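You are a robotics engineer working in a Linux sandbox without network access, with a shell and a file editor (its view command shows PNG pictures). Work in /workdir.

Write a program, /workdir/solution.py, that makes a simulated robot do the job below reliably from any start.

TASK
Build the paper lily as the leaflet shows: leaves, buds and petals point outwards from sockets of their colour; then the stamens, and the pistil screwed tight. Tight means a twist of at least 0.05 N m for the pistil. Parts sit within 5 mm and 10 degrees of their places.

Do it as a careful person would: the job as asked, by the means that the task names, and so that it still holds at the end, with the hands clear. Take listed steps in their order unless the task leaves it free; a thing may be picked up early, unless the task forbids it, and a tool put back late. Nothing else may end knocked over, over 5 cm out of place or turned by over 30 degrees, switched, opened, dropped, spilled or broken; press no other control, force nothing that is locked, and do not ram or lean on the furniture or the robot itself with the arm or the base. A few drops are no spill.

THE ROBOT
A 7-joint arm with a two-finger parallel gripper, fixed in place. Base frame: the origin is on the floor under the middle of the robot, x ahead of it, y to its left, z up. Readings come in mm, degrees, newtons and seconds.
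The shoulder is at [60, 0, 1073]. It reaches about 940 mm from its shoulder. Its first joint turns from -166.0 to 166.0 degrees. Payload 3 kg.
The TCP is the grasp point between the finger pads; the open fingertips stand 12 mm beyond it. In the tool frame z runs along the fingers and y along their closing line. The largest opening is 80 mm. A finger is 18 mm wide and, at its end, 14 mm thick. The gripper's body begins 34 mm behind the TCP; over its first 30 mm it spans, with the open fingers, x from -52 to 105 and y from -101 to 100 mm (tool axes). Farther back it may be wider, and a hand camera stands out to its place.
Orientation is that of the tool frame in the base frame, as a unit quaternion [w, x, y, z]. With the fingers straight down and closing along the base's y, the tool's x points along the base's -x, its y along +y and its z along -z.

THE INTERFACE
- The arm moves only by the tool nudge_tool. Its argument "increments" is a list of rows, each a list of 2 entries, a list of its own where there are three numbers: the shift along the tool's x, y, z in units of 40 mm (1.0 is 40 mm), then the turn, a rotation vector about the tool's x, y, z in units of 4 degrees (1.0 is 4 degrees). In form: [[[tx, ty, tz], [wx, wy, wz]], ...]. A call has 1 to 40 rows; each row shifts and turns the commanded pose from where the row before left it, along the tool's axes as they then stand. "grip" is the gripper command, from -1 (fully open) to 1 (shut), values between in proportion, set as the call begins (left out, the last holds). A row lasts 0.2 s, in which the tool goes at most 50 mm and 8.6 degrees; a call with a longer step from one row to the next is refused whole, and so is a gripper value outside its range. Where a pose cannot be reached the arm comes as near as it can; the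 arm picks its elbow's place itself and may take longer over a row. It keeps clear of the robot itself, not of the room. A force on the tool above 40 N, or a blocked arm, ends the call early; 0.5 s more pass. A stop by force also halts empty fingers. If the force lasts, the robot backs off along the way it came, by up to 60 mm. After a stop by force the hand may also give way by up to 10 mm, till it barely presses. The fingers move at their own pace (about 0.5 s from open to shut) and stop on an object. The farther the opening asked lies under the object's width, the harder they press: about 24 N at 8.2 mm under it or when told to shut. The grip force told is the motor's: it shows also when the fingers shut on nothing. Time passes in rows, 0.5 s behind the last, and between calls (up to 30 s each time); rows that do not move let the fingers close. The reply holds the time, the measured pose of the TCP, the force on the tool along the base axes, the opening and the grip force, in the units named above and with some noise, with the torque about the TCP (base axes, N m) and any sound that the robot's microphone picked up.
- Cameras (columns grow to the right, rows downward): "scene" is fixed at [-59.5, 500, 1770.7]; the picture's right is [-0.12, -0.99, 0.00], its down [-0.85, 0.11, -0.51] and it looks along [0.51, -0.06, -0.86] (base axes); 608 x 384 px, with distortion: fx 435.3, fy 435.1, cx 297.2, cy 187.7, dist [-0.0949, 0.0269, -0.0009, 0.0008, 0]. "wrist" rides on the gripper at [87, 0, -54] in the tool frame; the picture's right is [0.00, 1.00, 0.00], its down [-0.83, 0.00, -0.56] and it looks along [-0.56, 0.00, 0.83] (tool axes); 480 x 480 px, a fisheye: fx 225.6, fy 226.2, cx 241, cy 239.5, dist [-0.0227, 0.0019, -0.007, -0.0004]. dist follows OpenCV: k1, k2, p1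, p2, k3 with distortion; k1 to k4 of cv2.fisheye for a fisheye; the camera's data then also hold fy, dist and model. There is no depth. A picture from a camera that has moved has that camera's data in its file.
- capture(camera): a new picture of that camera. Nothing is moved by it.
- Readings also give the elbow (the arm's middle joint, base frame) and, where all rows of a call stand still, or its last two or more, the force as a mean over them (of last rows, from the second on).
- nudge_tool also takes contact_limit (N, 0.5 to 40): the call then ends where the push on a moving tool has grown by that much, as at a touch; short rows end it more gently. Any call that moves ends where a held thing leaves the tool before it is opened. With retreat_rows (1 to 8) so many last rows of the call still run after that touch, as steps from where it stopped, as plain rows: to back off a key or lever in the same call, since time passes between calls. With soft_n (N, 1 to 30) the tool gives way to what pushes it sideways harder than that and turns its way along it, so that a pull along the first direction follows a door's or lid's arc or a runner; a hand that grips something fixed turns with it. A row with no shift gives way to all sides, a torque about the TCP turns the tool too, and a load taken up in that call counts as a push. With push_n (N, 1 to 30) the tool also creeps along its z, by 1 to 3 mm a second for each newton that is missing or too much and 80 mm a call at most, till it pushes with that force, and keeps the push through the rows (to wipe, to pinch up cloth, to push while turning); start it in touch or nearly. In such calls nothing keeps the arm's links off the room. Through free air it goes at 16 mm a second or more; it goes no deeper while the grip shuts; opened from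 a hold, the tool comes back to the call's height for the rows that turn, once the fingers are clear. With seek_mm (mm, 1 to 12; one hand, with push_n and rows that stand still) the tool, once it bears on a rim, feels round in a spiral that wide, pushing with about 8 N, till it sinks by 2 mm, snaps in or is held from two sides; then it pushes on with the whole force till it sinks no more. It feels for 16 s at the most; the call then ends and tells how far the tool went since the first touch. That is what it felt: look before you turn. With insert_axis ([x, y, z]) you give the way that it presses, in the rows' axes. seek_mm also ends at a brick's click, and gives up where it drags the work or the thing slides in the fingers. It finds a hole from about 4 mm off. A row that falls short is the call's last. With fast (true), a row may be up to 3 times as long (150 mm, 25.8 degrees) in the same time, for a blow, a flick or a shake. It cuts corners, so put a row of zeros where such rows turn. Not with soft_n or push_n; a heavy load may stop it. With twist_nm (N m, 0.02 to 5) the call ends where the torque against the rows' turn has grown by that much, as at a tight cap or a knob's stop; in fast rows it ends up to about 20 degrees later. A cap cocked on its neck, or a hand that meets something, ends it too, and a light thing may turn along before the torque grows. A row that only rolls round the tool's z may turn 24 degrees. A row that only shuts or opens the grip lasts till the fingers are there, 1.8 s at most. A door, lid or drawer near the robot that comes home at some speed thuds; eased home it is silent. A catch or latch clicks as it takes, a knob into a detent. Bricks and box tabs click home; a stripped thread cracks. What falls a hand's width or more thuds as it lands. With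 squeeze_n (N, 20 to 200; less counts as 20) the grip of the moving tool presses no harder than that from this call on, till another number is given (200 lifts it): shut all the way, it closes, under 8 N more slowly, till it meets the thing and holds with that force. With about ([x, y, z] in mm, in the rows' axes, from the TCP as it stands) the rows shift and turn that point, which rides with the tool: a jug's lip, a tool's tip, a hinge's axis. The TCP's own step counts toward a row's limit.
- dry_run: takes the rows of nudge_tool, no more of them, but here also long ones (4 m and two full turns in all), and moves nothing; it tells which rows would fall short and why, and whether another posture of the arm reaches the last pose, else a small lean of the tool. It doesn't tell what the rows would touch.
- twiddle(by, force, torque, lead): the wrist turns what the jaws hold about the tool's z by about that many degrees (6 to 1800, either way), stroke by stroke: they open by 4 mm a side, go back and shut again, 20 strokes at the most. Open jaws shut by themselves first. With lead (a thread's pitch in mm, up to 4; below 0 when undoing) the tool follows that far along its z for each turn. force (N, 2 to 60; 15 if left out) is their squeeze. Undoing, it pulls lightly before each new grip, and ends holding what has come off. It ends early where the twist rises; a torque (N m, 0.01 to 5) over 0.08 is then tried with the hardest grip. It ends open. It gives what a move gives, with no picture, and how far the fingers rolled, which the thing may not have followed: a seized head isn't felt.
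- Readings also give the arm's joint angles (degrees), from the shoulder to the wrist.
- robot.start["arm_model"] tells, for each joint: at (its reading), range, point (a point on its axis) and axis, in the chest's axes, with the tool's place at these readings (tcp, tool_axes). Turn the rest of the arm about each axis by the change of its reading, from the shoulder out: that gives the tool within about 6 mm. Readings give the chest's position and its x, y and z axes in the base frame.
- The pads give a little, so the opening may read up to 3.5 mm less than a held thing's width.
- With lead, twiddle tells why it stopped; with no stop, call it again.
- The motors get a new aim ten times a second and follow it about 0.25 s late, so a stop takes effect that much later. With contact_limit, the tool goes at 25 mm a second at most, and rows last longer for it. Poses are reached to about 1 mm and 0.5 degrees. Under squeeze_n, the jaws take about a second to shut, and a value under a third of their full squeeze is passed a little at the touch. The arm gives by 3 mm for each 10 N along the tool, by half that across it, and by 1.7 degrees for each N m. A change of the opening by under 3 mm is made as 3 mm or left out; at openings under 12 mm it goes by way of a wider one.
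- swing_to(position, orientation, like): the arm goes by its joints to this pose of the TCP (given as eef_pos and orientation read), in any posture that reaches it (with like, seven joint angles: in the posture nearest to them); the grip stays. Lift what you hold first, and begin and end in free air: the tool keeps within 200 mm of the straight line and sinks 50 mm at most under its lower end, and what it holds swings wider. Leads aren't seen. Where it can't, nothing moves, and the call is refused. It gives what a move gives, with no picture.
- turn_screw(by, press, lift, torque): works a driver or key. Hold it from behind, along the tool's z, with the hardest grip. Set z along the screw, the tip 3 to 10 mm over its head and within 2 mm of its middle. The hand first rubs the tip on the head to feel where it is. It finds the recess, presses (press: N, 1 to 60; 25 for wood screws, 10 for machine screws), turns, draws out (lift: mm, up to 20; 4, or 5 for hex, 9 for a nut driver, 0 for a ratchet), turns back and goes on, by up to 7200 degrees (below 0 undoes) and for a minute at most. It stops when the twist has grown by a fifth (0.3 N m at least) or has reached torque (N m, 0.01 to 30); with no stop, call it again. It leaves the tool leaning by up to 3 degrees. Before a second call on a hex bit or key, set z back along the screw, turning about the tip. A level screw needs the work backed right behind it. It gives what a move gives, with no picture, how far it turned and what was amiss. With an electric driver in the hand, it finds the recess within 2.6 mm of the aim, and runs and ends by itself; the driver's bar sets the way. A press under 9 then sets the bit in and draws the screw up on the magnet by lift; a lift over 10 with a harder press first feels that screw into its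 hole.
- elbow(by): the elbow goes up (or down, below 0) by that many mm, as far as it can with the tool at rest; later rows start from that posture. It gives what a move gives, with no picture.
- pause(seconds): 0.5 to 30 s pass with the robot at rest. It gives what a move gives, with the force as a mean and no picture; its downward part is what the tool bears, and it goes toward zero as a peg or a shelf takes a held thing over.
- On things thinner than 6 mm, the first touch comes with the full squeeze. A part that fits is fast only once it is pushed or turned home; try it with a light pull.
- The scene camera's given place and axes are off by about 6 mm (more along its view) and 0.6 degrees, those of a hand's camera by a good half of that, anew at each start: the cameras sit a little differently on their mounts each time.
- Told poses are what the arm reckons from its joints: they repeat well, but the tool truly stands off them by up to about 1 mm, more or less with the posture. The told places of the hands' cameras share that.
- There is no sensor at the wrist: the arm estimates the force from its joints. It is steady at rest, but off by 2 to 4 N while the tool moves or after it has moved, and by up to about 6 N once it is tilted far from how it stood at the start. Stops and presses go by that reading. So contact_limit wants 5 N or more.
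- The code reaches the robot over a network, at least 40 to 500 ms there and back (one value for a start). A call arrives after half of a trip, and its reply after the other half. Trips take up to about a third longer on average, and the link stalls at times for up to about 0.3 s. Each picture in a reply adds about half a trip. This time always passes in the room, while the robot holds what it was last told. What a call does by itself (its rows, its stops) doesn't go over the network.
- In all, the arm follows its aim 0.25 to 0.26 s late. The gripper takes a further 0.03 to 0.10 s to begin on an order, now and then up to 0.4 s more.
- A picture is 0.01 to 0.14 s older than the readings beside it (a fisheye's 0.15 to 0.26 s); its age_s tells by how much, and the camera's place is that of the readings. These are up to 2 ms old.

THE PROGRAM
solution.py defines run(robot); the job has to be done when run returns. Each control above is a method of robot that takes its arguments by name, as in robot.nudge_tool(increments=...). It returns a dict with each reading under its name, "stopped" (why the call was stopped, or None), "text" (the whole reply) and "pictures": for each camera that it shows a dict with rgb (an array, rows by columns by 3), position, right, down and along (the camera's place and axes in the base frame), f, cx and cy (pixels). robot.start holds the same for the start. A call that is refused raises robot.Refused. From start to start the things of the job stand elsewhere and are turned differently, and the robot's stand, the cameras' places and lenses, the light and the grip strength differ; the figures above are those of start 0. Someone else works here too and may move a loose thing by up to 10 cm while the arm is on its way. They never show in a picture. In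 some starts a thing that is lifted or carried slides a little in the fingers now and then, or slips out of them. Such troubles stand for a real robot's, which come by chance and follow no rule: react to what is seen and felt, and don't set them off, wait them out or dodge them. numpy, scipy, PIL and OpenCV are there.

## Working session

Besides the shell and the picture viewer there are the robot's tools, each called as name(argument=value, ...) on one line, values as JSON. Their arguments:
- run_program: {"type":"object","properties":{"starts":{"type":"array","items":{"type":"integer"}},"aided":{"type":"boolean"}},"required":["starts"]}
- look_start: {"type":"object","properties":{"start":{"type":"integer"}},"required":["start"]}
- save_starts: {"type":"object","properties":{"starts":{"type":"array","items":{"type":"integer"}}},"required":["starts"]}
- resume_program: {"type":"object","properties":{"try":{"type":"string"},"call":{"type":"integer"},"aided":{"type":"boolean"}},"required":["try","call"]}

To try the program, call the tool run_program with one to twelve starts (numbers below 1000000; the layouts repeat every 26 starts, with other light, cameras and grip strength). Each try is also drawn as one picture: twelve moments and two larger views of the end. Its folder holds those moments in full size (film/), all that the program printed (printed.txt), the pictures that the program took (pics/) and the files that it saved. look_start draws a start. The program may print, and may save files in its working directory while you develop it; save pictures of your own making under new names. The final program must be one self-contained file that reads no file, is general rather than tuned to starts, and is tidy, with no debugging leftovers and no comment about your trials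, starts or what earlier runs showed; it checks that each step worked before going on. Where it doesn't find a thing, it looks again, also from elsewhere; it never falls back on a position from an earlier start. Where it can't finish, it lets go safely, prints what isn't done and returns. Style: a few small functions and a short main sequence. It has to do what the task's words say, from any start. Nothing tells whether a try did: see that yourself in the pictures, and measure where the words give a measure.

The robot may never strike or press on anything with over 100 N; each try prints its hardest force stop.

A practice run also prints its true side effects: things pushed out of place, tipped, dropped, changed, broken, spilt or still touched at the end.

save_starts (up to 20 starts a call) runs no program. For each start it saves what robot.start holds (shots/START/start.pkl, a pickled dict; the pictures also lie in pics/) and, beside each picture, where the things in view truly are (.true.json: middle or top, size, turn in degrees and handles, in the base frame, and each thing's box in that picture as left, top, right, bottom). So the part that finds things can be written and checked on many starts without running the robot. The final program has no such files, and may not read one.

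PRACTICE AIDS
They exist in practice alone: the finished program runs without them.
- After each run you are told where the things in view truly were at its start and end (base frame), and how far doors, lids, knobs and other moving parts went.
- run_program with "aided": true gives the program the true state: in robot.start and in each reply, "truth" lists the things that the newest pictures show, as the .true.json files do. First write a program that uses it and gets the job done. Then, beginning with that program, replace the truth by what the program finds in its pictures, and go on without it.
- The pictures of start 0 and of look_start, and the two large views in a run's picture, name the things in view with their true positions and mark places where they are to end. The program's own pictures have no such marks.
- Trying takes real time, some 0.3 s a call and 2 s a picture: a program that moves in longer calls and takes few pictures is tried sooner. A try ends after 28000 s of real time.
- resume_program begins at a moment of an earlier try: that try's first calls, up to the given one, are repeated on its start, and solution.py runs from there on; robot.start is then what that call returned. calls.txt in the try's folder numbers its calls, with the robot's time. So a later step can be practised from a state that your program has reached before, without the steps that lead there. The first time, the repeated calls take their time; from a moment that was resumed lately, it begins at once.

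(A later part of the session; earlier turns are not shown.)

run_program(starts=[53,54,55,59,62,63,64])

```text
start 53: the program ran to its end; ended at 337 s after 171 calls; force stops 0; side effects: none; picture: runs/040_start53/film.png
truly, at the start (base frame, mm): flower stand middle [311.0, 391.0, 809.0], turned 63.0 degrees; paper leaf middle [3.0, 668.0, 749.0], turned -52.0 degrees; paper leaf middle [296.0, 847.0, 745.0], turned -45.0 degrees; paper leaf middle [316.0, 637.0, 745.0], turned -48.0 degrees; paper bud middle [639.0, -37.0, 747.0], turned 32.0 degrees; paper bud middle [554.0, 64.0, 750.0], turned -91.0 degrees; pink petal middle [43.0, 782.0, 749.0], turned -51.0 degrees; pink petal middle [166.0, 477.0, 749.0], turned 85.0 degrees; pink petal middle [402.0, 522.0, 745.0], turned -115.0 degrees; red petal middle [528.0, 396.0, 746.0], turned 41.0 degrees; red petal middle [583.0, 270.0, 773.0], turned 44.0 degrees; red petal middle [635.0, 217.0, 773.0], turned 44.0 degrees; stamen ring middle [776.0, 281.0, 766.0], turned 142.0 degrees; pistil middle [462.0, 173.0, 783.0], turned -136.0 degrees; peg board middle [505.0, 194.0, 750.0], turned -46.0 degrees; leaflet middle [564.0, 643.0, 873.0], turned -49.0 degrees
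truly, at the end (base frame, mm): flower stand middle [311.0, 392.0, 809.0], turned 63.0 degrees; paper leaf middle [-6.0, 680.0, 749.0], turned -52.0 degrees; paper leaf middle [296.0, 847.0, 745.0], turned -45.0 degrees; paper bud middle [554.0, 64.0, 750.0], turned -91.0 degrees; pink petal middle [43.0, 782.0, 749.0], turned -51.0 degrees; pink petal middle [665.0, 62.0, 745.0], turned 37.0 degrees; red petal middle [635.0, 217.0, 773.0], turned 44.0 degrees; pistil middle [462.0, 173.0, 783.0], turned -136.0 degrees; peg board middle [98.0, 599.0, 750.0], turned -42.0 degrees
Stopped: no free way for the hand. Not done: 2 x leaf, 2 x bud, 3 x pink petal, 3 x red petal, 1 x stamen ring, 1 x pistil, tightening the pistil.
mounted 1 calls 171 cpu 82 troubles 10 ['c161 the leaf slipped out of the fingers', 'c162 no free way for the hand', 'c163 no free way for the hand', 'c164 no free way for the hand']

start 54: the program ran to its end; ended at 1850 s after 1200 calls; force stops 0; side effects: none; picture: runs/040_start54/film.png
truly, at the start (base frame, mm): flower stand middle [629.0, 290.0, 809.0], turned 41.0 degrees; paper leaf middle [477.0, 357.0, 745.0], turned 58.0 degrees; paper leaf middle [320.0, 560.0, 749.0], turned -101.0 degrees; paper bud middle [587.0, -89.0, 738.0], turned 50.0 degrees; paper bud middle [734.0, -134.0, 747.0], turned 124.0 degrees; pink petal middle [370.0, 728.0, 745.0], turned -163.0 degrees; pink petal middle [484.0, 496.0, 745.0], turned 79.0 degrees; pink petal middle [334.0, 277.0, 745.0], turned 64.0 degrees; red petal middle [529.0, 77.0, 746.0], turned -104.0 degrees; red petal middle [890.0, 150.0, 746.0], turned 165.0 degrees; red petal middle [818.0, 19.0, 756.0], turned 163.0 degrees; stamen ring middle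 [441.0, 237.0, 766.0], turned 53.0 degrees; pistil middle [629.0, 14.0, 783.0], turned -135.0 degrees; peg board middle [672.0, 35.0, 750.0], turned -45.0 degrees; peg board middle [247.0, 460.0, 750.0], turned -45.0 degrees
truly, at the end (base frame, mm): flower stand middle [628.0, 288.0, 809.0], turned 39.0 degrees; paper leaf middle [564.0, 366.0, 780.0], turned 129.0 degrees; paper leaf middle [727.0, 304.0, 780.0], turned 9.0 degrees; paper leaf middle [593.0, 193.0, 780.0], turned -111.0 degrees; paper bud middle [541.0, 273.0, 786.0], turned -170.0 degrees; pink petal middle [604.0, 225.0, 852.0], turned -111.0 degrees; pink petal middle [586.0, 340.0, 852.0], turned 129.0 degrees; pink petal middle [694.0, 299.0, 852.0], turned 9.0 degrees; red petal middle [566.0, 278.0, 865.0], turned -171.0 degrees; red petal middle [668.0, 239.0, 865.0], turned -51.0 degrees; red petal middle [650.0, 346.0, 865.0], turned 69.0 degrees; stamen ring middle [628.0, 288.0, 879.0], turned 157.0 degrees; pistil middle [628.0, 288.0, 902.0], turned -32.0 degrees; leaflet middle [746.0, 489.0, 873.0], turned -43.0 degrees; peg board middle [671.0, 35.0, 750.0], turned -45.0 degrees
mounted 13 calls 1200 cpu 156 troubles 0 []

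start 55: the program ran to its end; ended at 2696 s after 1646 calls; force stops 1, the hardest at 40 N; side effects: none; picture: runs/040_start55/film.png
truly, at the start (base frame, mm): flower stand middle [600.0, 297.0, 809.0], turned -134.0 degrees; paper leaf middle [596.0, 608.0, 745.0], turned 116.0 degrees; paper leaf middle [138.0, 490.0, 745.0], turned -62.0 degrees; paper leaf middle [284.0, 390.0, 749.0], turned 62.0 degrees; paper bud middle [693.0, 161.0, 750.0], turned 153.0 degrees; paper bud middle [787.0, -138.0, 750.0], turned -71.0 degrees; pink petal middle [629.0, 444.0, 745.0], turned -21.0 degrees; pink petal middle [408.0, 330.0, 745.0], turned -175.0 degrees; pink petal middle [519.0, 540.0, 745.0], turned -166.0 degrees; red petal middle [489.0, 201.0, 746.0], turned 81.0 degrees; red petal middle [881.0, 187.0, 746.0], turned -11.0 degrees; red petal middle [914.0, -71.0, 746.0], turned 3.0 degrees; stamen ring middle [757.0, 354.0, 766.0], turned 40.0 degrees; pistil middle [695.0, -18.0, 783.0], turned -130.0 degrees; peg board middle [736.0, 7.0, 750.0], turned -40.0 degrees
truly, at the end (base frame, mm): flower stand middle [600.0, 296.0, 809.0], turned -135.0 degrees; paper leaf middle [626.0, 394.0, 780.0], turned 75.0 degrees; paper leaf middle [671.0, 225.0, 780.0], turned -45.0 degrees; paper leaf middle [502.0, 271.0, 780.0], turned -165.0 degrees; paper bud middle [685.0, 319.0, 786.0], turned 15.0 degrees; paper bud middle [577.0, 211.0, 786.0], turned -105.0 degrees; pink petal middle [617.0, 361.0, 852.0], turned 75.0 degrees; pink petal middle [647.0, 249.0, 852.0], turned -45.0 degrees; pink petal middle [535.0, 279.0, 852.0], turned -165.0 degrees; red petal middle [660.0, 313.0, 865.0], turned 15.0 degrees;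 red petal middle [583.0, 236.0, 865.0], turned -105.0 degrees; red petal middle [555.0, 341.0, 865.0], turned 135.0 degrees; stamen ring middle [599.0, 296.0, 879.0], turned 37.0 degrees; pistil middle [600.0, 296.0, 902.0], turned -105.0 degrees; leaflet middle [875.0, 466.0, 873.0], turned -47.0 degrees; peg board middle [735.0, 7.0, 750.0], turned -40.0 degrees
mounted 13 calls 1646 cpu 143 troubles 6 ['c74 the red petal slipped out of the fingers', 'c253 the holder is not where it was', 'c400 no free way for the hand', 'c495 the leaf slipped out of the fingers']

start 59: the program ran to its end; ended at 2771 s after 1568 calls; force stops 0; side effects: none; picture: runs/040_start59/film.png
truly, at the start (base frame, mm): flower stand middle [695.0, 352.0, 809.0], turned 135.0 degrees; paper leaf middle [299.0, 787.0, 745.0], turned 45.0 degrees; paper leaf middle [560.0, 401.0, 745.0], turned 8.0 degrees; paper leaf middle [536.0, 644.0, 745.0], turned 32.0 degrees; paper bud middle [806.0, -22.0, 750.0], turned -49.0 degrees; paper bud middle [625.0, 29.0, 747.0], turned -174.0 degrees; pink petal middle [235.0, 440.0, 745.0], turned 139.0 degrees; pink petal middle [407.0, 342.0, 745.0], turned 128.0 degrees; pink petal middle [471.0, 698.0, 745.0], turned 63.0 degrees; red petal middle [572.0, 246.0, 746.0], turned -77.0 degrees; red petal middle [820.0, 184.0, 773.0], turned 45.0 degrees; red petal middle [946.0, 29.0, 746.0], turned 40.0 degrees; stamen ring middle [699.0, -33.0, 766.0], turned -43.0 degrees; pistil middle [700.0, 85.0, 783.0], turned -135.0 degrees; peg board middle [318.0, 530.0, 750.0], turned -45.0 degrees
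truly, at the end (base frame, mm): flower stand middle [684.0, 351.0, 809.0], turned 134.0 degrees; paper leaf middle [781.0, 322.0, 780.0], turned -16.0 degrees; paper leaf middle [660.0, 448.0, 780.0], turned 104.0 degrees; paper leaf middle [611.0, 281.0, 780.0], turned -136.0 degrees; paper bud middle [705.0, 265.0, 786.0], turned -76.0 degrees; paper bud middle [599.0, 376.0, 786.0], turned 164.0 degrees; pink petal middle [636.0, 304.0, 852.0], turned -136.0 degrees; pink petal middle [668.0, 416.0, 852.0], turned 104.0 degrees; pink petal middle [749.0, 332.0, 852.0], turned -16.0 degrees; red petal middle [699.0, 290.0, 865.0], turned -76.0 degrees; red petal middle [730.0, 394.0, 865.0], turned 44.0 degrees; red petal middle [624.0, 368.0, 865.0], turned 164.0 degrees; stamen ring middle [684.0, 351.0, 879.0], turned -48.0 degrees; pistil middle [684.0, 351.0, 902.0], turned -34.0 degrees; leaflet middle [879.0, 493.0, 873.0], turned -53.0 degrees; peg board middle [742.0, 106.0, 750.0], turned -45.0 degrees
mounted 13 calls 1568 cpu 190 troubles 4 ['c142 no free way for the hand', 'c484 it found no way there; nothing moved', 'c1154 the arm fell short', 'c1341 the arm fell short']

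start 62: the program ran to its end; ended at 2832 s after 1685 calls; force stops 0; side effects: none; picture: runs/040_start62/film.png
truly, at the start (base frame, mm): flower stand middle [568.0, 431.0, 809.0], turned 70.0 degrees; paper leaf middle [410.0, 529.0, 745.0], turned 45.0 degrees; paper leaf middle [147.0, 750.0, 745.0], turned 179.0 degrees; paper leaf middle [487.0, 320.0, 745.0], turned -41.0 degrees; paper bud middle [635.0, 71.0, 773.0], turned 47.0 degrees; paper bud middle [797.0, -8.0, 747.0], turned 129.0 degrees; pink petal middle [284.0, 368.0, 745.0], turned -34.0 degrees; pink petal middle [374.0, 830.0, 745.0], turned -77.0 degrees; pink petal middle [154.0, 510.0, 751.0], turned 50.0 degrees; red petal middle [471.0, 214.0, 746.0], turned -107.0 degrees; red petal middle [650.0, 255.0, 756.0], turned -131.0 degrees; red petal middle [884.0, 281.0, 746.0], turned -27.0 degrees; stamen ring middle [387.0, 273.0, 766.0], turned -122.0 degrees; pistil middle [594.0, 101.0, 783.0], turned -133.0 degrees; peg board middle [212.0, 566.0, 750.0], turned -45.0 degrees
truly, at the end (base frame, mm): flower stand middle [565.0, 432.0, 809.0], turned 74.0 degrees; paper leaf middle [589.0, 334.0, 780.0], turned -76.0 degrees; paper leaf middle [637.0, 502.0, 780.0], turned 44.0 degrees; paper leaf middle [468.0, 460.0, 780.0], turned 164.0 degrees; paper bud middle [501.0, 370.0, 786.0], turned -136.0 degrees; pink petal middle [613.0, 478.0, 852.0], turned 44.0 degrees; pink petal middle [581.0, 366.0, 852.0], turned -76.0 degrees; pink petal middle [500.0, 450.0, 852.0], turned 164.0 degrees; red petal middle [520.0, 388.0, 865.0], turned -136.0 degrees; red petal middle [625.0, 414.0, 865.0], turned -16.0 degrees; red petal middle [550.0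, 492.0, 865.0], turned 104.0 degrees; stamen ring middle [565.0, 431.0, 879.0], turned -168.0 degrees; pistil middle [565.0, 432.0, 902.0], turned -98.0 degrees; leaflet middle [646.0, 681.0, 873.0], turned -38.0 degrees; peg board middle [634.0, 125.0, 750.0], turned -42.0 degrees
mounted 13 calls 1685 cpu 188 troubles 4 ['c546 the pink petal slipped out of the fingers', 'c721 the pink petal slipped out of the fingers', 'c1360 the pistil slipped out of the fingers', 'c1396 the red petal is not where it was']

start 63: the program ran to its end; ended at 2156 s after 1451 calls; force stops 0; side effects: none; picture: runs/040_start63/film.png
truly, at the start (base frame, mm): flower stand middle [573.0, 395.0, 809.0], turned -130.0 degrees; paper leaf middle [120.0, 576.0, 749.0], turned 6.0 degrees; paper leaf middle [433.0, 594.0, 745.0], turned 121.0 degrees; paper leaf middle [301.0, 309.0, 745.0], turned -78.0 degrees; paper bud middle [932.0, 46.0, 747.0], turned -169.0 degrees; paper bud middle [766.0, -119.0, 747.0], turned 168.0 degrees; pink petal middle [416.0, 428.0, 745.0], turned -111.0 degrees; pink petal middle [187.0, 731.0, 745.0], turned 171.0 degrees; pink petal middle [347.0, 711.0, 745.0], turned -65.0 degrees; red petal middle [462.0, 262.0, 746.0], turned 20.0 degrees; red petal middle [811.0, 282.0, 746.0], turned 75.0 degrees; red petal middle [581.0, 7.0, 746.0], turned 112.0 degrees; stamen ring middle [673.0, 139.0, 775.0], turned 102.0 degrees; pistil middle [629.0, 85.0, 783.0], turned -135.0 degrees; peg board middle [247.0, 530.0, 750.0], turned -45.0 degrees
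truly, at the end (base frame, mm): flower stand middle [570.0, 389.0, 809.0], turned -130.0 degrees; paper leaf middle [648.0, 325.0, 780.0], turned -40.0 degrees; paper leaf middle [476.0, 354.0, 780.0], turned -160.0 degrees; paper leaf middle [587.0, 488.0, 780.0], turned 80.0 degrees; paper bud middle [653.0, 420.0, 786.0], turned 20.0 degrees; paper bud middle [555.0, 302.0, 786.0], turned -100.0 degrees; pink petal middle [622.0, 346.0, 852.0], turned -40.0 degrees; pink petal middle [507.0, 365.0, 852.0], turned -160.0 degrees; pink petal middle [581.0, 455.0, 852.0], turned 80.0 degrees; red petal middle [560.0, 327.0, 865.0], turned -100.0 degrees; red petal middle [522.0, 429.0, 865.0], turned 140.0 degrees; red petal middle [629.0, 410.0, 865.0], turned 20.0 degrees; stamen ring middle [570.0, 389.0, 879.0], turned -19.0 degrees; pistil middle [570.0, 389.0, 902.0], turned 156.0 degrees; leaflet middle [633.0, 668.0, 873.0], turned -49.0 degrees; peg board middle [671.0, 106.0, 750.0], turned -45.0 degrees
mounted 13 calls 1451 cpu 181 troubles 4 ['c283 the arm fell short', 'c1035 the red petal sits badly in the fingers', 'c1037 the red petal slipped out of the fingers', 'c1072 the red petal is not where it was']

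start 64: the program ran to its end; ended at 1953 s after 1197 calls; force stops 0; side effects: none; picture: runs/040_start64/film.png
truly, at the start (base frame, mm): flower stand middle [446.0, 331.0, 809.0], turned 153.0 degrees; paper leaf middle [93.0, 607.0, 749.0], turned 25.0 degrees; paper leaf middle [258.0, 332.0, 745.0], turned -121.0 degrees; paper leaf middle [225.0, 455.0, 749.0], turned 168.0 degrees; paper bud middle [586.0, -42.0, 750.0], turned -32.0 degrees; paper bud middle [454.0, 32.0, 738.0], turned 101.0 degrees; pink petal middle [235.0, 782.0, 745.0], turned 157.0 degrees; pink petal middle [115.0, 403.0, 745.0], turned -35.0 degrees; pink petal middle [358.0, 576.0, 745.0], turned 77.0 degrees; red petal middle [686.0, 292.0, 746.0], turned 52.0 degrees; red petal middle [379.0, 192.0, 746.0], turned -99.0 degrees; red petal middle [794.0, 217.0, 746.0], turned -61.0 degrees; stamen ring middle [641.0, 10.0, 775.0], turned -78.0 degrees; pistil middle [559.0, 85.0, 783.0], turned -135.0 degrees; peg board middle [601.0, 106.0, 750.0], turned -45.0 degrees
truly, at the end (base frame, mm): flower stand middle [444.0, 330.0, 809.0], turned 153.0 degrees; paper leaf middle [398.0, 240.0, 780.0], turned -117.0 degrees; paper leaf middle [545.0, 334.0, 780.0], turned 3.0 degrees; paper leaf middle [390.0, 414.0, 780.0], turned 123.0 degrees; paper bud middle [356.0, 325.0, 786.0], turned -177.0 degrees; paper bud middle [492.0, 255.0, 786.0], turned -57.0 degrees; pink petal middle [414.0, 270.0, 852.0], turned -117.0 degrees; pink petal middle [408.0, 386.0, 852.0], turned 123.0 degrees; pink petal middle [511.0, 333.0, 852.0], turned 3.0 degrees; red petal middle [478.0, 277.0, 865.0], turned -57.0 degrees; red petal middle [473.0,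 385.0, 865.0], turned 63.0 degrees; red petal middle [382.0, 327.0, 865.0], turned -177.0 degrees; stamen ring middle [444.0, 329.0, 879.0], turned -31.0 degrees; pistil middle [444.0, 330.0, 902.0], turned 69.0 degrees; leaflet middle [572.0, 614.0, 873.0], turned -42.0 degrees; peg board middle [601.0, 108.0, 750.0], turned -45.0 degrees
mounted 13 calls 1197 cpu 154 troubles 1 ['c760 it found no way there; nothing moved']
```

```bash
cd /workdir; for r in 55 59 62 63 64; do echo "== $r"; grep -hE "SHORT|TROUBLE|swing_to|40 N|force on the tool (above|exceed)|stopped.*force" runs/040_start$r/log.txt | grep -v "contact_limit" | sed 's/  */ /g; s/clock.*//' | cut -c1-135; done
```

```text
== 55
c52 swing_to {} op 79.9 g0 F -1.1 -1.3 1.0 
c74 TROUBLE the red petal slipped out of the fingers
c253 TROUBLE the holder is not where it was
c379 swing_to {} op 13.3 g0 F 0.6 -0.9 1.3 
c400 TROUBLE no free way for the hand
c426 swing_to {} op 23.7 g0 F -0.9 -2.0 0.1 
c433 swing_to {} op 23.7 g0 F -1.2 -2.1 0.4 
c495 TROUBLE the leaf slipped out of the fingers
c509 swing_to {} op 0.0 g27 F 0.7 -1.5 0.5 
c515 swing_to {} op 0.0 g27 F -0.9 -1.0 1.3 
c848 TROUBLE the pink petal is not where it was
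c862 swing_to {} op 13.3 g0 F 0.3 0.0 -0.7 
c879 swing_to {} op 21.1 g0 F -1.0 -0.9 3.3 
c1147 swing_to {} op 16.3 g0 F -0.6 -1.1 -0.6 
c1172 swing_to {} op 15.2 g0 F -0.7 0.1 1.0 
c1442 TROUBLE the red petal sits badly in the fingers
c1467 swing_to {} op 14.1 g0 F -0.9 -1.9 -1.0 
c1516 nudge_tool {} op 14.4 g0 F -1.8 -1.0 1.3 stopped in row 1: the force on the tool passed its limit at 40 N (the readings are from 
== 59
c142 TROUBLE no free way for the hand
c145 SHORT -0.0 5.9 3.4 -0.2 -0.2 0.5 z 410.2 F 0.3 1.1 0.9 st 630 [ 56 23 -32 84 8 62 -165] 
c147 swing_to {} op 13.3 g0 F -0.6 0.0 0.1 
c484 TROUBLE it found no way there; nothing moved
c485 swing_to {} op 16.6 g18 F 0.3 -0.3 1.3 
c486 swing_to {} op 16.6 g17 F -0.3 1.3 1.7 
c507 swing_to {} op 21.5 g0 F 1.2 -0.2 2.1 
c1154 SHORT 1.6 0.7 11.8 0.7 -0.1 0.1 z 149.7 F -7.5 -4.6 22.0 st 629 [ 26 42 2 85 1 54 -77] 
c1154 TROUBLE the arm fell short
c1155 SHORT 0.0 0.5 -12.2 -0.5 0.1 -0.1 z 167.5 F 0.1 -0.2 0.3 st 631 [ 26 40 2 84 1 56 -76] 
c1341 SHORT -2.6 -0.2 -5.5 -0.4 0.5 0.4 z 44.0 F 0.5 -1.2 2.5 st 474 [ 81 34 -34 123 31 60 36] 
c1341 TROUBLE the arm fell short
== 62
c399 swing_to {} op 16.6 g18 F -2.2 -0.2 -2.1 
c546 TROUBLE the pink petal slipped out of the fingers
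c560 swing_to {} op 0.3 g0 F -0.4 -1.1 -2.1 
c721 TROUBLE the pink petal slipped out of the fingers
c779 swing_to {} op 15.7 g0 F 0.3 -0.9 -0.8 
c1031 swing_to {} op 14.1 g0 F 0.4 -1.1 -0.2 
c1360 TROUBLE the pistil slipped out of the fingers
c1396 TROUBLE the red petal is not where it was
== 63
c13 swing_to {} op 79.9 g0 F 1.9 -1.5 -0.2 
c283 SHORT 3.4 -0.0 11.3 0.3 -0.6 -0.1 z 39.9 F 2.5 -1.5 -1.2 st 670 [ 8 70 -9 66 -28 4 -139] 
c283 TROUBLE the arm fell short
c284 SHORT -3.4 -0.6 -11.3 -0.2 0.7 0.0 z 58.6 F 2.7 -1.5 -1.0 st 662 [ 8 66 -9 70 -25 4 -143] 
c571 swing_to {} op 22.0 g0 F 0.7 -1.1 -0.2 
c731 swing_to {} op 13.0 g0 F 0.2 -1.3 1.6 
c1035 TROUBLE the red petal sits badly in the fingers
c1037 TROUBLE the red petal slipped out of the fingers
c1072 TROUBLE the red petal is not where it was
== 64
c104 swing_to {} op 8.3 g23 F 1.6 -0.1 -1.8 
c141 swing_to {} op 13.3 g0 F 1.4 0.4 0.2 
c152 swing_to {} op 21.3 g0 F 1.0 0.0 0.3 
c760 TROUBLE it found no way there; nothing moved
c761 swing_to {} op 8.2 g23 F 0.2 -0.1 0.0 
c762 swing_to {} op 8.2 g23 F 1.9 0.5 1.1 
c967 swing_to {} op 13.3 g0 F 2.8 -0.3 -0.4 
c1108 swing_to {} op 29.0 g0 F 1.2 1.4 0.2 
```

```bash
cd /workdir && W=150 ./sm 040_start55 1400 1530 "pick|see_held|passed" | cut -c1-100 | head -40; echo; W=150 ./sm 040_start59 1130 1156 "see_held" | cut -c1-100;  W=150 ./sm 040_start59 1325 1342 | cut -c1-100; echo; W=150 ./sm 040_start63 268 284 | cut -c1-100
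```

```text
c1403 f370 see_held red v 281 q 0.64 (0.64 0.69) d -0.1 -0.1 0.3 0 0.5 -0.9
c1408 f371 see_held red v 282 q 0.64 (0.64 0.68) d -0.1 -0.1 0.3 0 0.4 -0.8
c1413 f373 see_held red v 283 q 0.65 (0.65 0.69) d -0.1 -0.1 0.3 0.1 0.3 -0.8
c1414 cl6 op 7.8 g27 F -2.8 -0.7 -1.3 stopped in row 5
c1414 let_go off -0.3 -0.3 3.2 -0.2 0 0.2
c1416 red m10 cpu131
c1423 @red 776 55 764 -130 1.6 0.1 r690 low 10
c1423 carry 0.6 r-0l0o stand(587 309 855 135 0 -0.1) gap 0.9
c1428 f377 pick red v 286 q 0.67 d 0.2 0.5 1.1 2.3 0 -0.2
c1428 f378 pick red v 284 285 286 q 0.66 d -0.2 0.4 0.2 0.7 -0.7 0.5
c1438 f379 see_held red v 287 q 0.48 (0.48 0.51) d -0.4 0 0.5 0 -1.2 -0.1
c1438 held-plan -0.7 0 0.3 0 -1.2 -0.1
c1438 insert stand(587 309 855 135 0 -0.1) gap 0.7
c1442 f382 see_held red v 288 q 04 (0.04 0.15) d 0.1 0 -0.1 0 0.2 0
c1442 TROUBLE the red sits badly in the fingers
c1443 lay table1(133 596 753 87 24 0)
c1448 f386 see_held red v 289 q 02 (0.02 0.12) d 0 0 0 0 0.1 0
c1452 cl8 op 8.1 g19 F -1.8 -0.6 -1.3 stopped in row 5
c1452 let_go off -0.9 0.4 3.2 0 0.1 0
c1465 swing_over 
c1467 swing_to {} op 14 g0 F -0.9 -1.9 -1.0 
c1470 red m10 cpu135
c1478 @red 133 596 753 87 24 -0.1 r647 low 0
c1478 carry 0.8 r0l0i stand(586 308 855 135 0 -0.1) gap 0.9
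c1483 f392 pick red v 296 q 0.78 d 0.3 0.5 -0.2 0 0.9 -0.1
c1483 f393 pick red v 294 295 296 q 0.83 d 0.2 0.2 0.4 -0.4 0 0.1
c1490 f394 see_held red v 297 q 0.75 (0.75 0.70) d -0.1 -0.1 -0.3 0.3 -0.9 -0.1
c1490 held-plan -0.5 -0.1 -0.6 0.3 -0.9 -0.1
c1490 insert stand(586 308 855 135 0 -0.1) gap 1.1
c1494 f395 see_held red v 298 q 0.83 (0.83 0.90) d -0.1 -0.1 0.1 0.1 -0.4 0.1
c1499 f397 see_held red v 299 q 0.79 (0.79 0.49) d 0 0 -0.1 0.5 -0.7 -0.5
c1505 f399 see_held red v 300 q 0.10 (0.10 0.36) d 0.3 0.1 0.3 -0.1 0.7 -0.2
c1508 f403 see_held red v 301 q 0.82 (0.82 0.98) d -0.1 0 0 0.1 0 0
c1514 f404 see_held red v 302 q 0.48 (0.08 0.48) d 5.9 0.1 1.7 -1.0 12 -0.2
c1515 let_go off -0.2 -0.2 1.2 0 -0.3 0
c1516 {} op 14 g0 F -1.8 -1.0 1.3 stopped in row 1: the force on the tool passed its limit at 40 N (
c1517 red m10 cpu136
c1524 @red 586 309 856 135 3.4 0.1 r601 low 101
c1524 stamen ring m11 cpu136

c1130 f342 see_held red v 225 q 0.33 (0.33 0.35) d -0.2 0 0 -0.3 -0.1 0.1
c1133 f343 see_held red v 226 q 0.45 (0.45 0.53) d 0 0.1 0 0.3 0 0.4
c1138 cl9 op 8.1 g25 F 1.3 -0.8 1.4 stopped in row 8
c1140 f344 see_held red v 227 q 0.31 (0.31 0.33) d -0.2 0 0 -0.2 -0.1 0.1
c1143 f345 see_held red v 228 q 0.43 (0.43 0.51) d -0.1 0.1 0 0.4 0 0.3
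c1148 cl9 op 8.1 g24 F -3.8 0.5 2.0 stopped in row 7
c1150 f346 see_held red v 229 q 0.35 (0.35 0.36) d -0.3 0 -0.2 0 -0.2 0
c1153 f347 see_held red v 230 q 0.47 (0.47 0.54) d -0.1 0.1 -0.1 0.5 -0.1 0.3
c1154 SHORT 1.6 0.7 11 0.7 -0.1 0.1 z 149 F -7.5 -4.6 22 st 629 [ 26 42 2 85 1 54 -77] clock: 2011|e
c1154 TROUBLE the arm fell short
c1155 SHORT 0 0.5 -12 -0.5 0.1 -0.1 z 167 F 0.1 -0.2 0.3 st 631 [ 26 40 2 84 1 56 -76] clock: 2013|e
c1155 lay table1(410 370 753 43 24 0)
c1325 let_go off -2.3 1.5 9.3 0 -0.3 0.1
c1327 red m10 cpu172
c1334 @red 354 335 752 -15 20 -44 r480 low -1.1
c1334 carry 14 r26l0i holde(313 420 762 45 0 0) gap 1.4
c1341 SHORT -2.6 -0.2 -5.5 -0.4 0.5 0.4 z 44 F 0.5 -1.2 2.5 st 474 [ 81 34 -34 123 31 60 36] clock: 
c1341 TROUBLE the arm fell short

c270 @leaf 609 363 776 -39 3.0 0 r673 low 22
c270 bud m3 cpu127
c277 @bud 972 43 745 -168 -0.8 80 r872 low 0.2
c277 carry 17 r-80l45i stand(558 405 855 140 0 0) gap 0
c283 SHORT 3.4 0 11 0.3 -0.6 -0.1 z 39 F 2.5 -1.5 -1.2 st 670 [ 8 70 -9 66 -28 4 -139] clock: 455|ee
c283 TROUBLE the arm fell short
c284 SHORT -3.4 -0.6 -11 -0.2 0.7 0 z 58 F 2.7 -1.5 -1.0 st 662 [ 8 66 -9 70 -25 4 -143] clock: 457|
```

```bash
cd /workdir && S=330 C=4 ./py dev/show.py 040_start55 v287 v288 v289; ./py dev/ins.py "red" 040_start59 | cut -c1-170; W=110 ./lg 040_start59 1050 1130 "insert|aim_at|held-plan|carry"
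```

```text
59 c802 red  r-0 l16.3i q 74 81 69 63 75 58 (0.1 0.4 8.7) (0.1 0.8 71.5) (2.9 0.5 11.7) (2.9 -0.4 72.4) 30 ok
59 c933 red  r-0 l16.3i q 96 89 75 58 (-0.6 -0.3 6.8) (-0.8 0.6 71.7) (-0.2 -0.4 7.0) 3 ok
59 c982 red  r0 l2.5i q 90 55 62 66 (-0.2 -0.3 5.7) (-1.0 -0.1 71.2) (0.1 0.0 5.4) 3 ok
59 c1069 red  r24 l-0.4i q 78 79 29 (0.5 0.8 5.1) (1.5 1.4 70.9) (1.3 1.6 4.9) 3 ok
59 c1119 red  r-1 l1.7o q 45 36 68 0 (-0.6 0.6 12.2) (-0.8 0.3 70.2) (0.6 1.1 12.3) (0.5 0.5 70.6) 6 TR
59 c1201 red  r0 l0.9i q 80 74 69 65 (-0.5 -0.0 5.2) (-0.4 0.6 70.7) (-0.6 -0.1 5.4) 3 ok
59 c1257 red  r24 l2.8o q 55 53 27 (-0.4 -0.2 4.4) 1 ok
59 c1295 red  r2 l2.9o q 42 34 55 0 (-2.9 0.9 14.0) (-2.8 1.2 70.8) (-1.5 1.4 75.7) (-73.7 -313.4 -62.9) 4 ok
59 c1380 red  r26 l1.9o q 63 55 31 (-1.2 0.2 10.7) (-3.4 0.6 13.0) (0.1 0.2 4.7) 3 ok
59 c1430 red  r0 l2.4o q 46 39 62 0 (-1.3 1.3 6.2) 1 ok
c1053 carry 14.4 r26l0i holde(315.3 421.3 762.0 -135.0 0.0 -0.0) gap 1.4
c1069 take_hold -> held-plan -0.4 -0.1 -0.2 -0.4 0.2 -1.0
c1069 insert holde(315.0 421.3 762.0 -135.0 0.0 -0.0) gap 3.5
c1078 f326 aim_at holder v 214 215 q 0.29 d -0.0 -1.6 0.5 0.0 -0.0 -0.1
c1104 carry 0.7 r-0l0o stand(690.1 332.8 855.0 -76.4 0.1 -0.1) gap 0.9
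c1119 take_hold -> held-plan 0.3 0.3 -0.6 0.0 1.7 0.4
c1119 insert stand(690.1 332.8 855.0 -76.4 0.1 -0.1) gap 1.1
c1123 f339 aim_at flower v 223 q 0.68 (0.68 0.57) d 2.2 -0.6 0.1 0.0 0.0 0.0
c1126 f341 aim_at stand v 223 224 q 0.00 d 0.0 0.0 0.0 0.0 0.0 0.0
```

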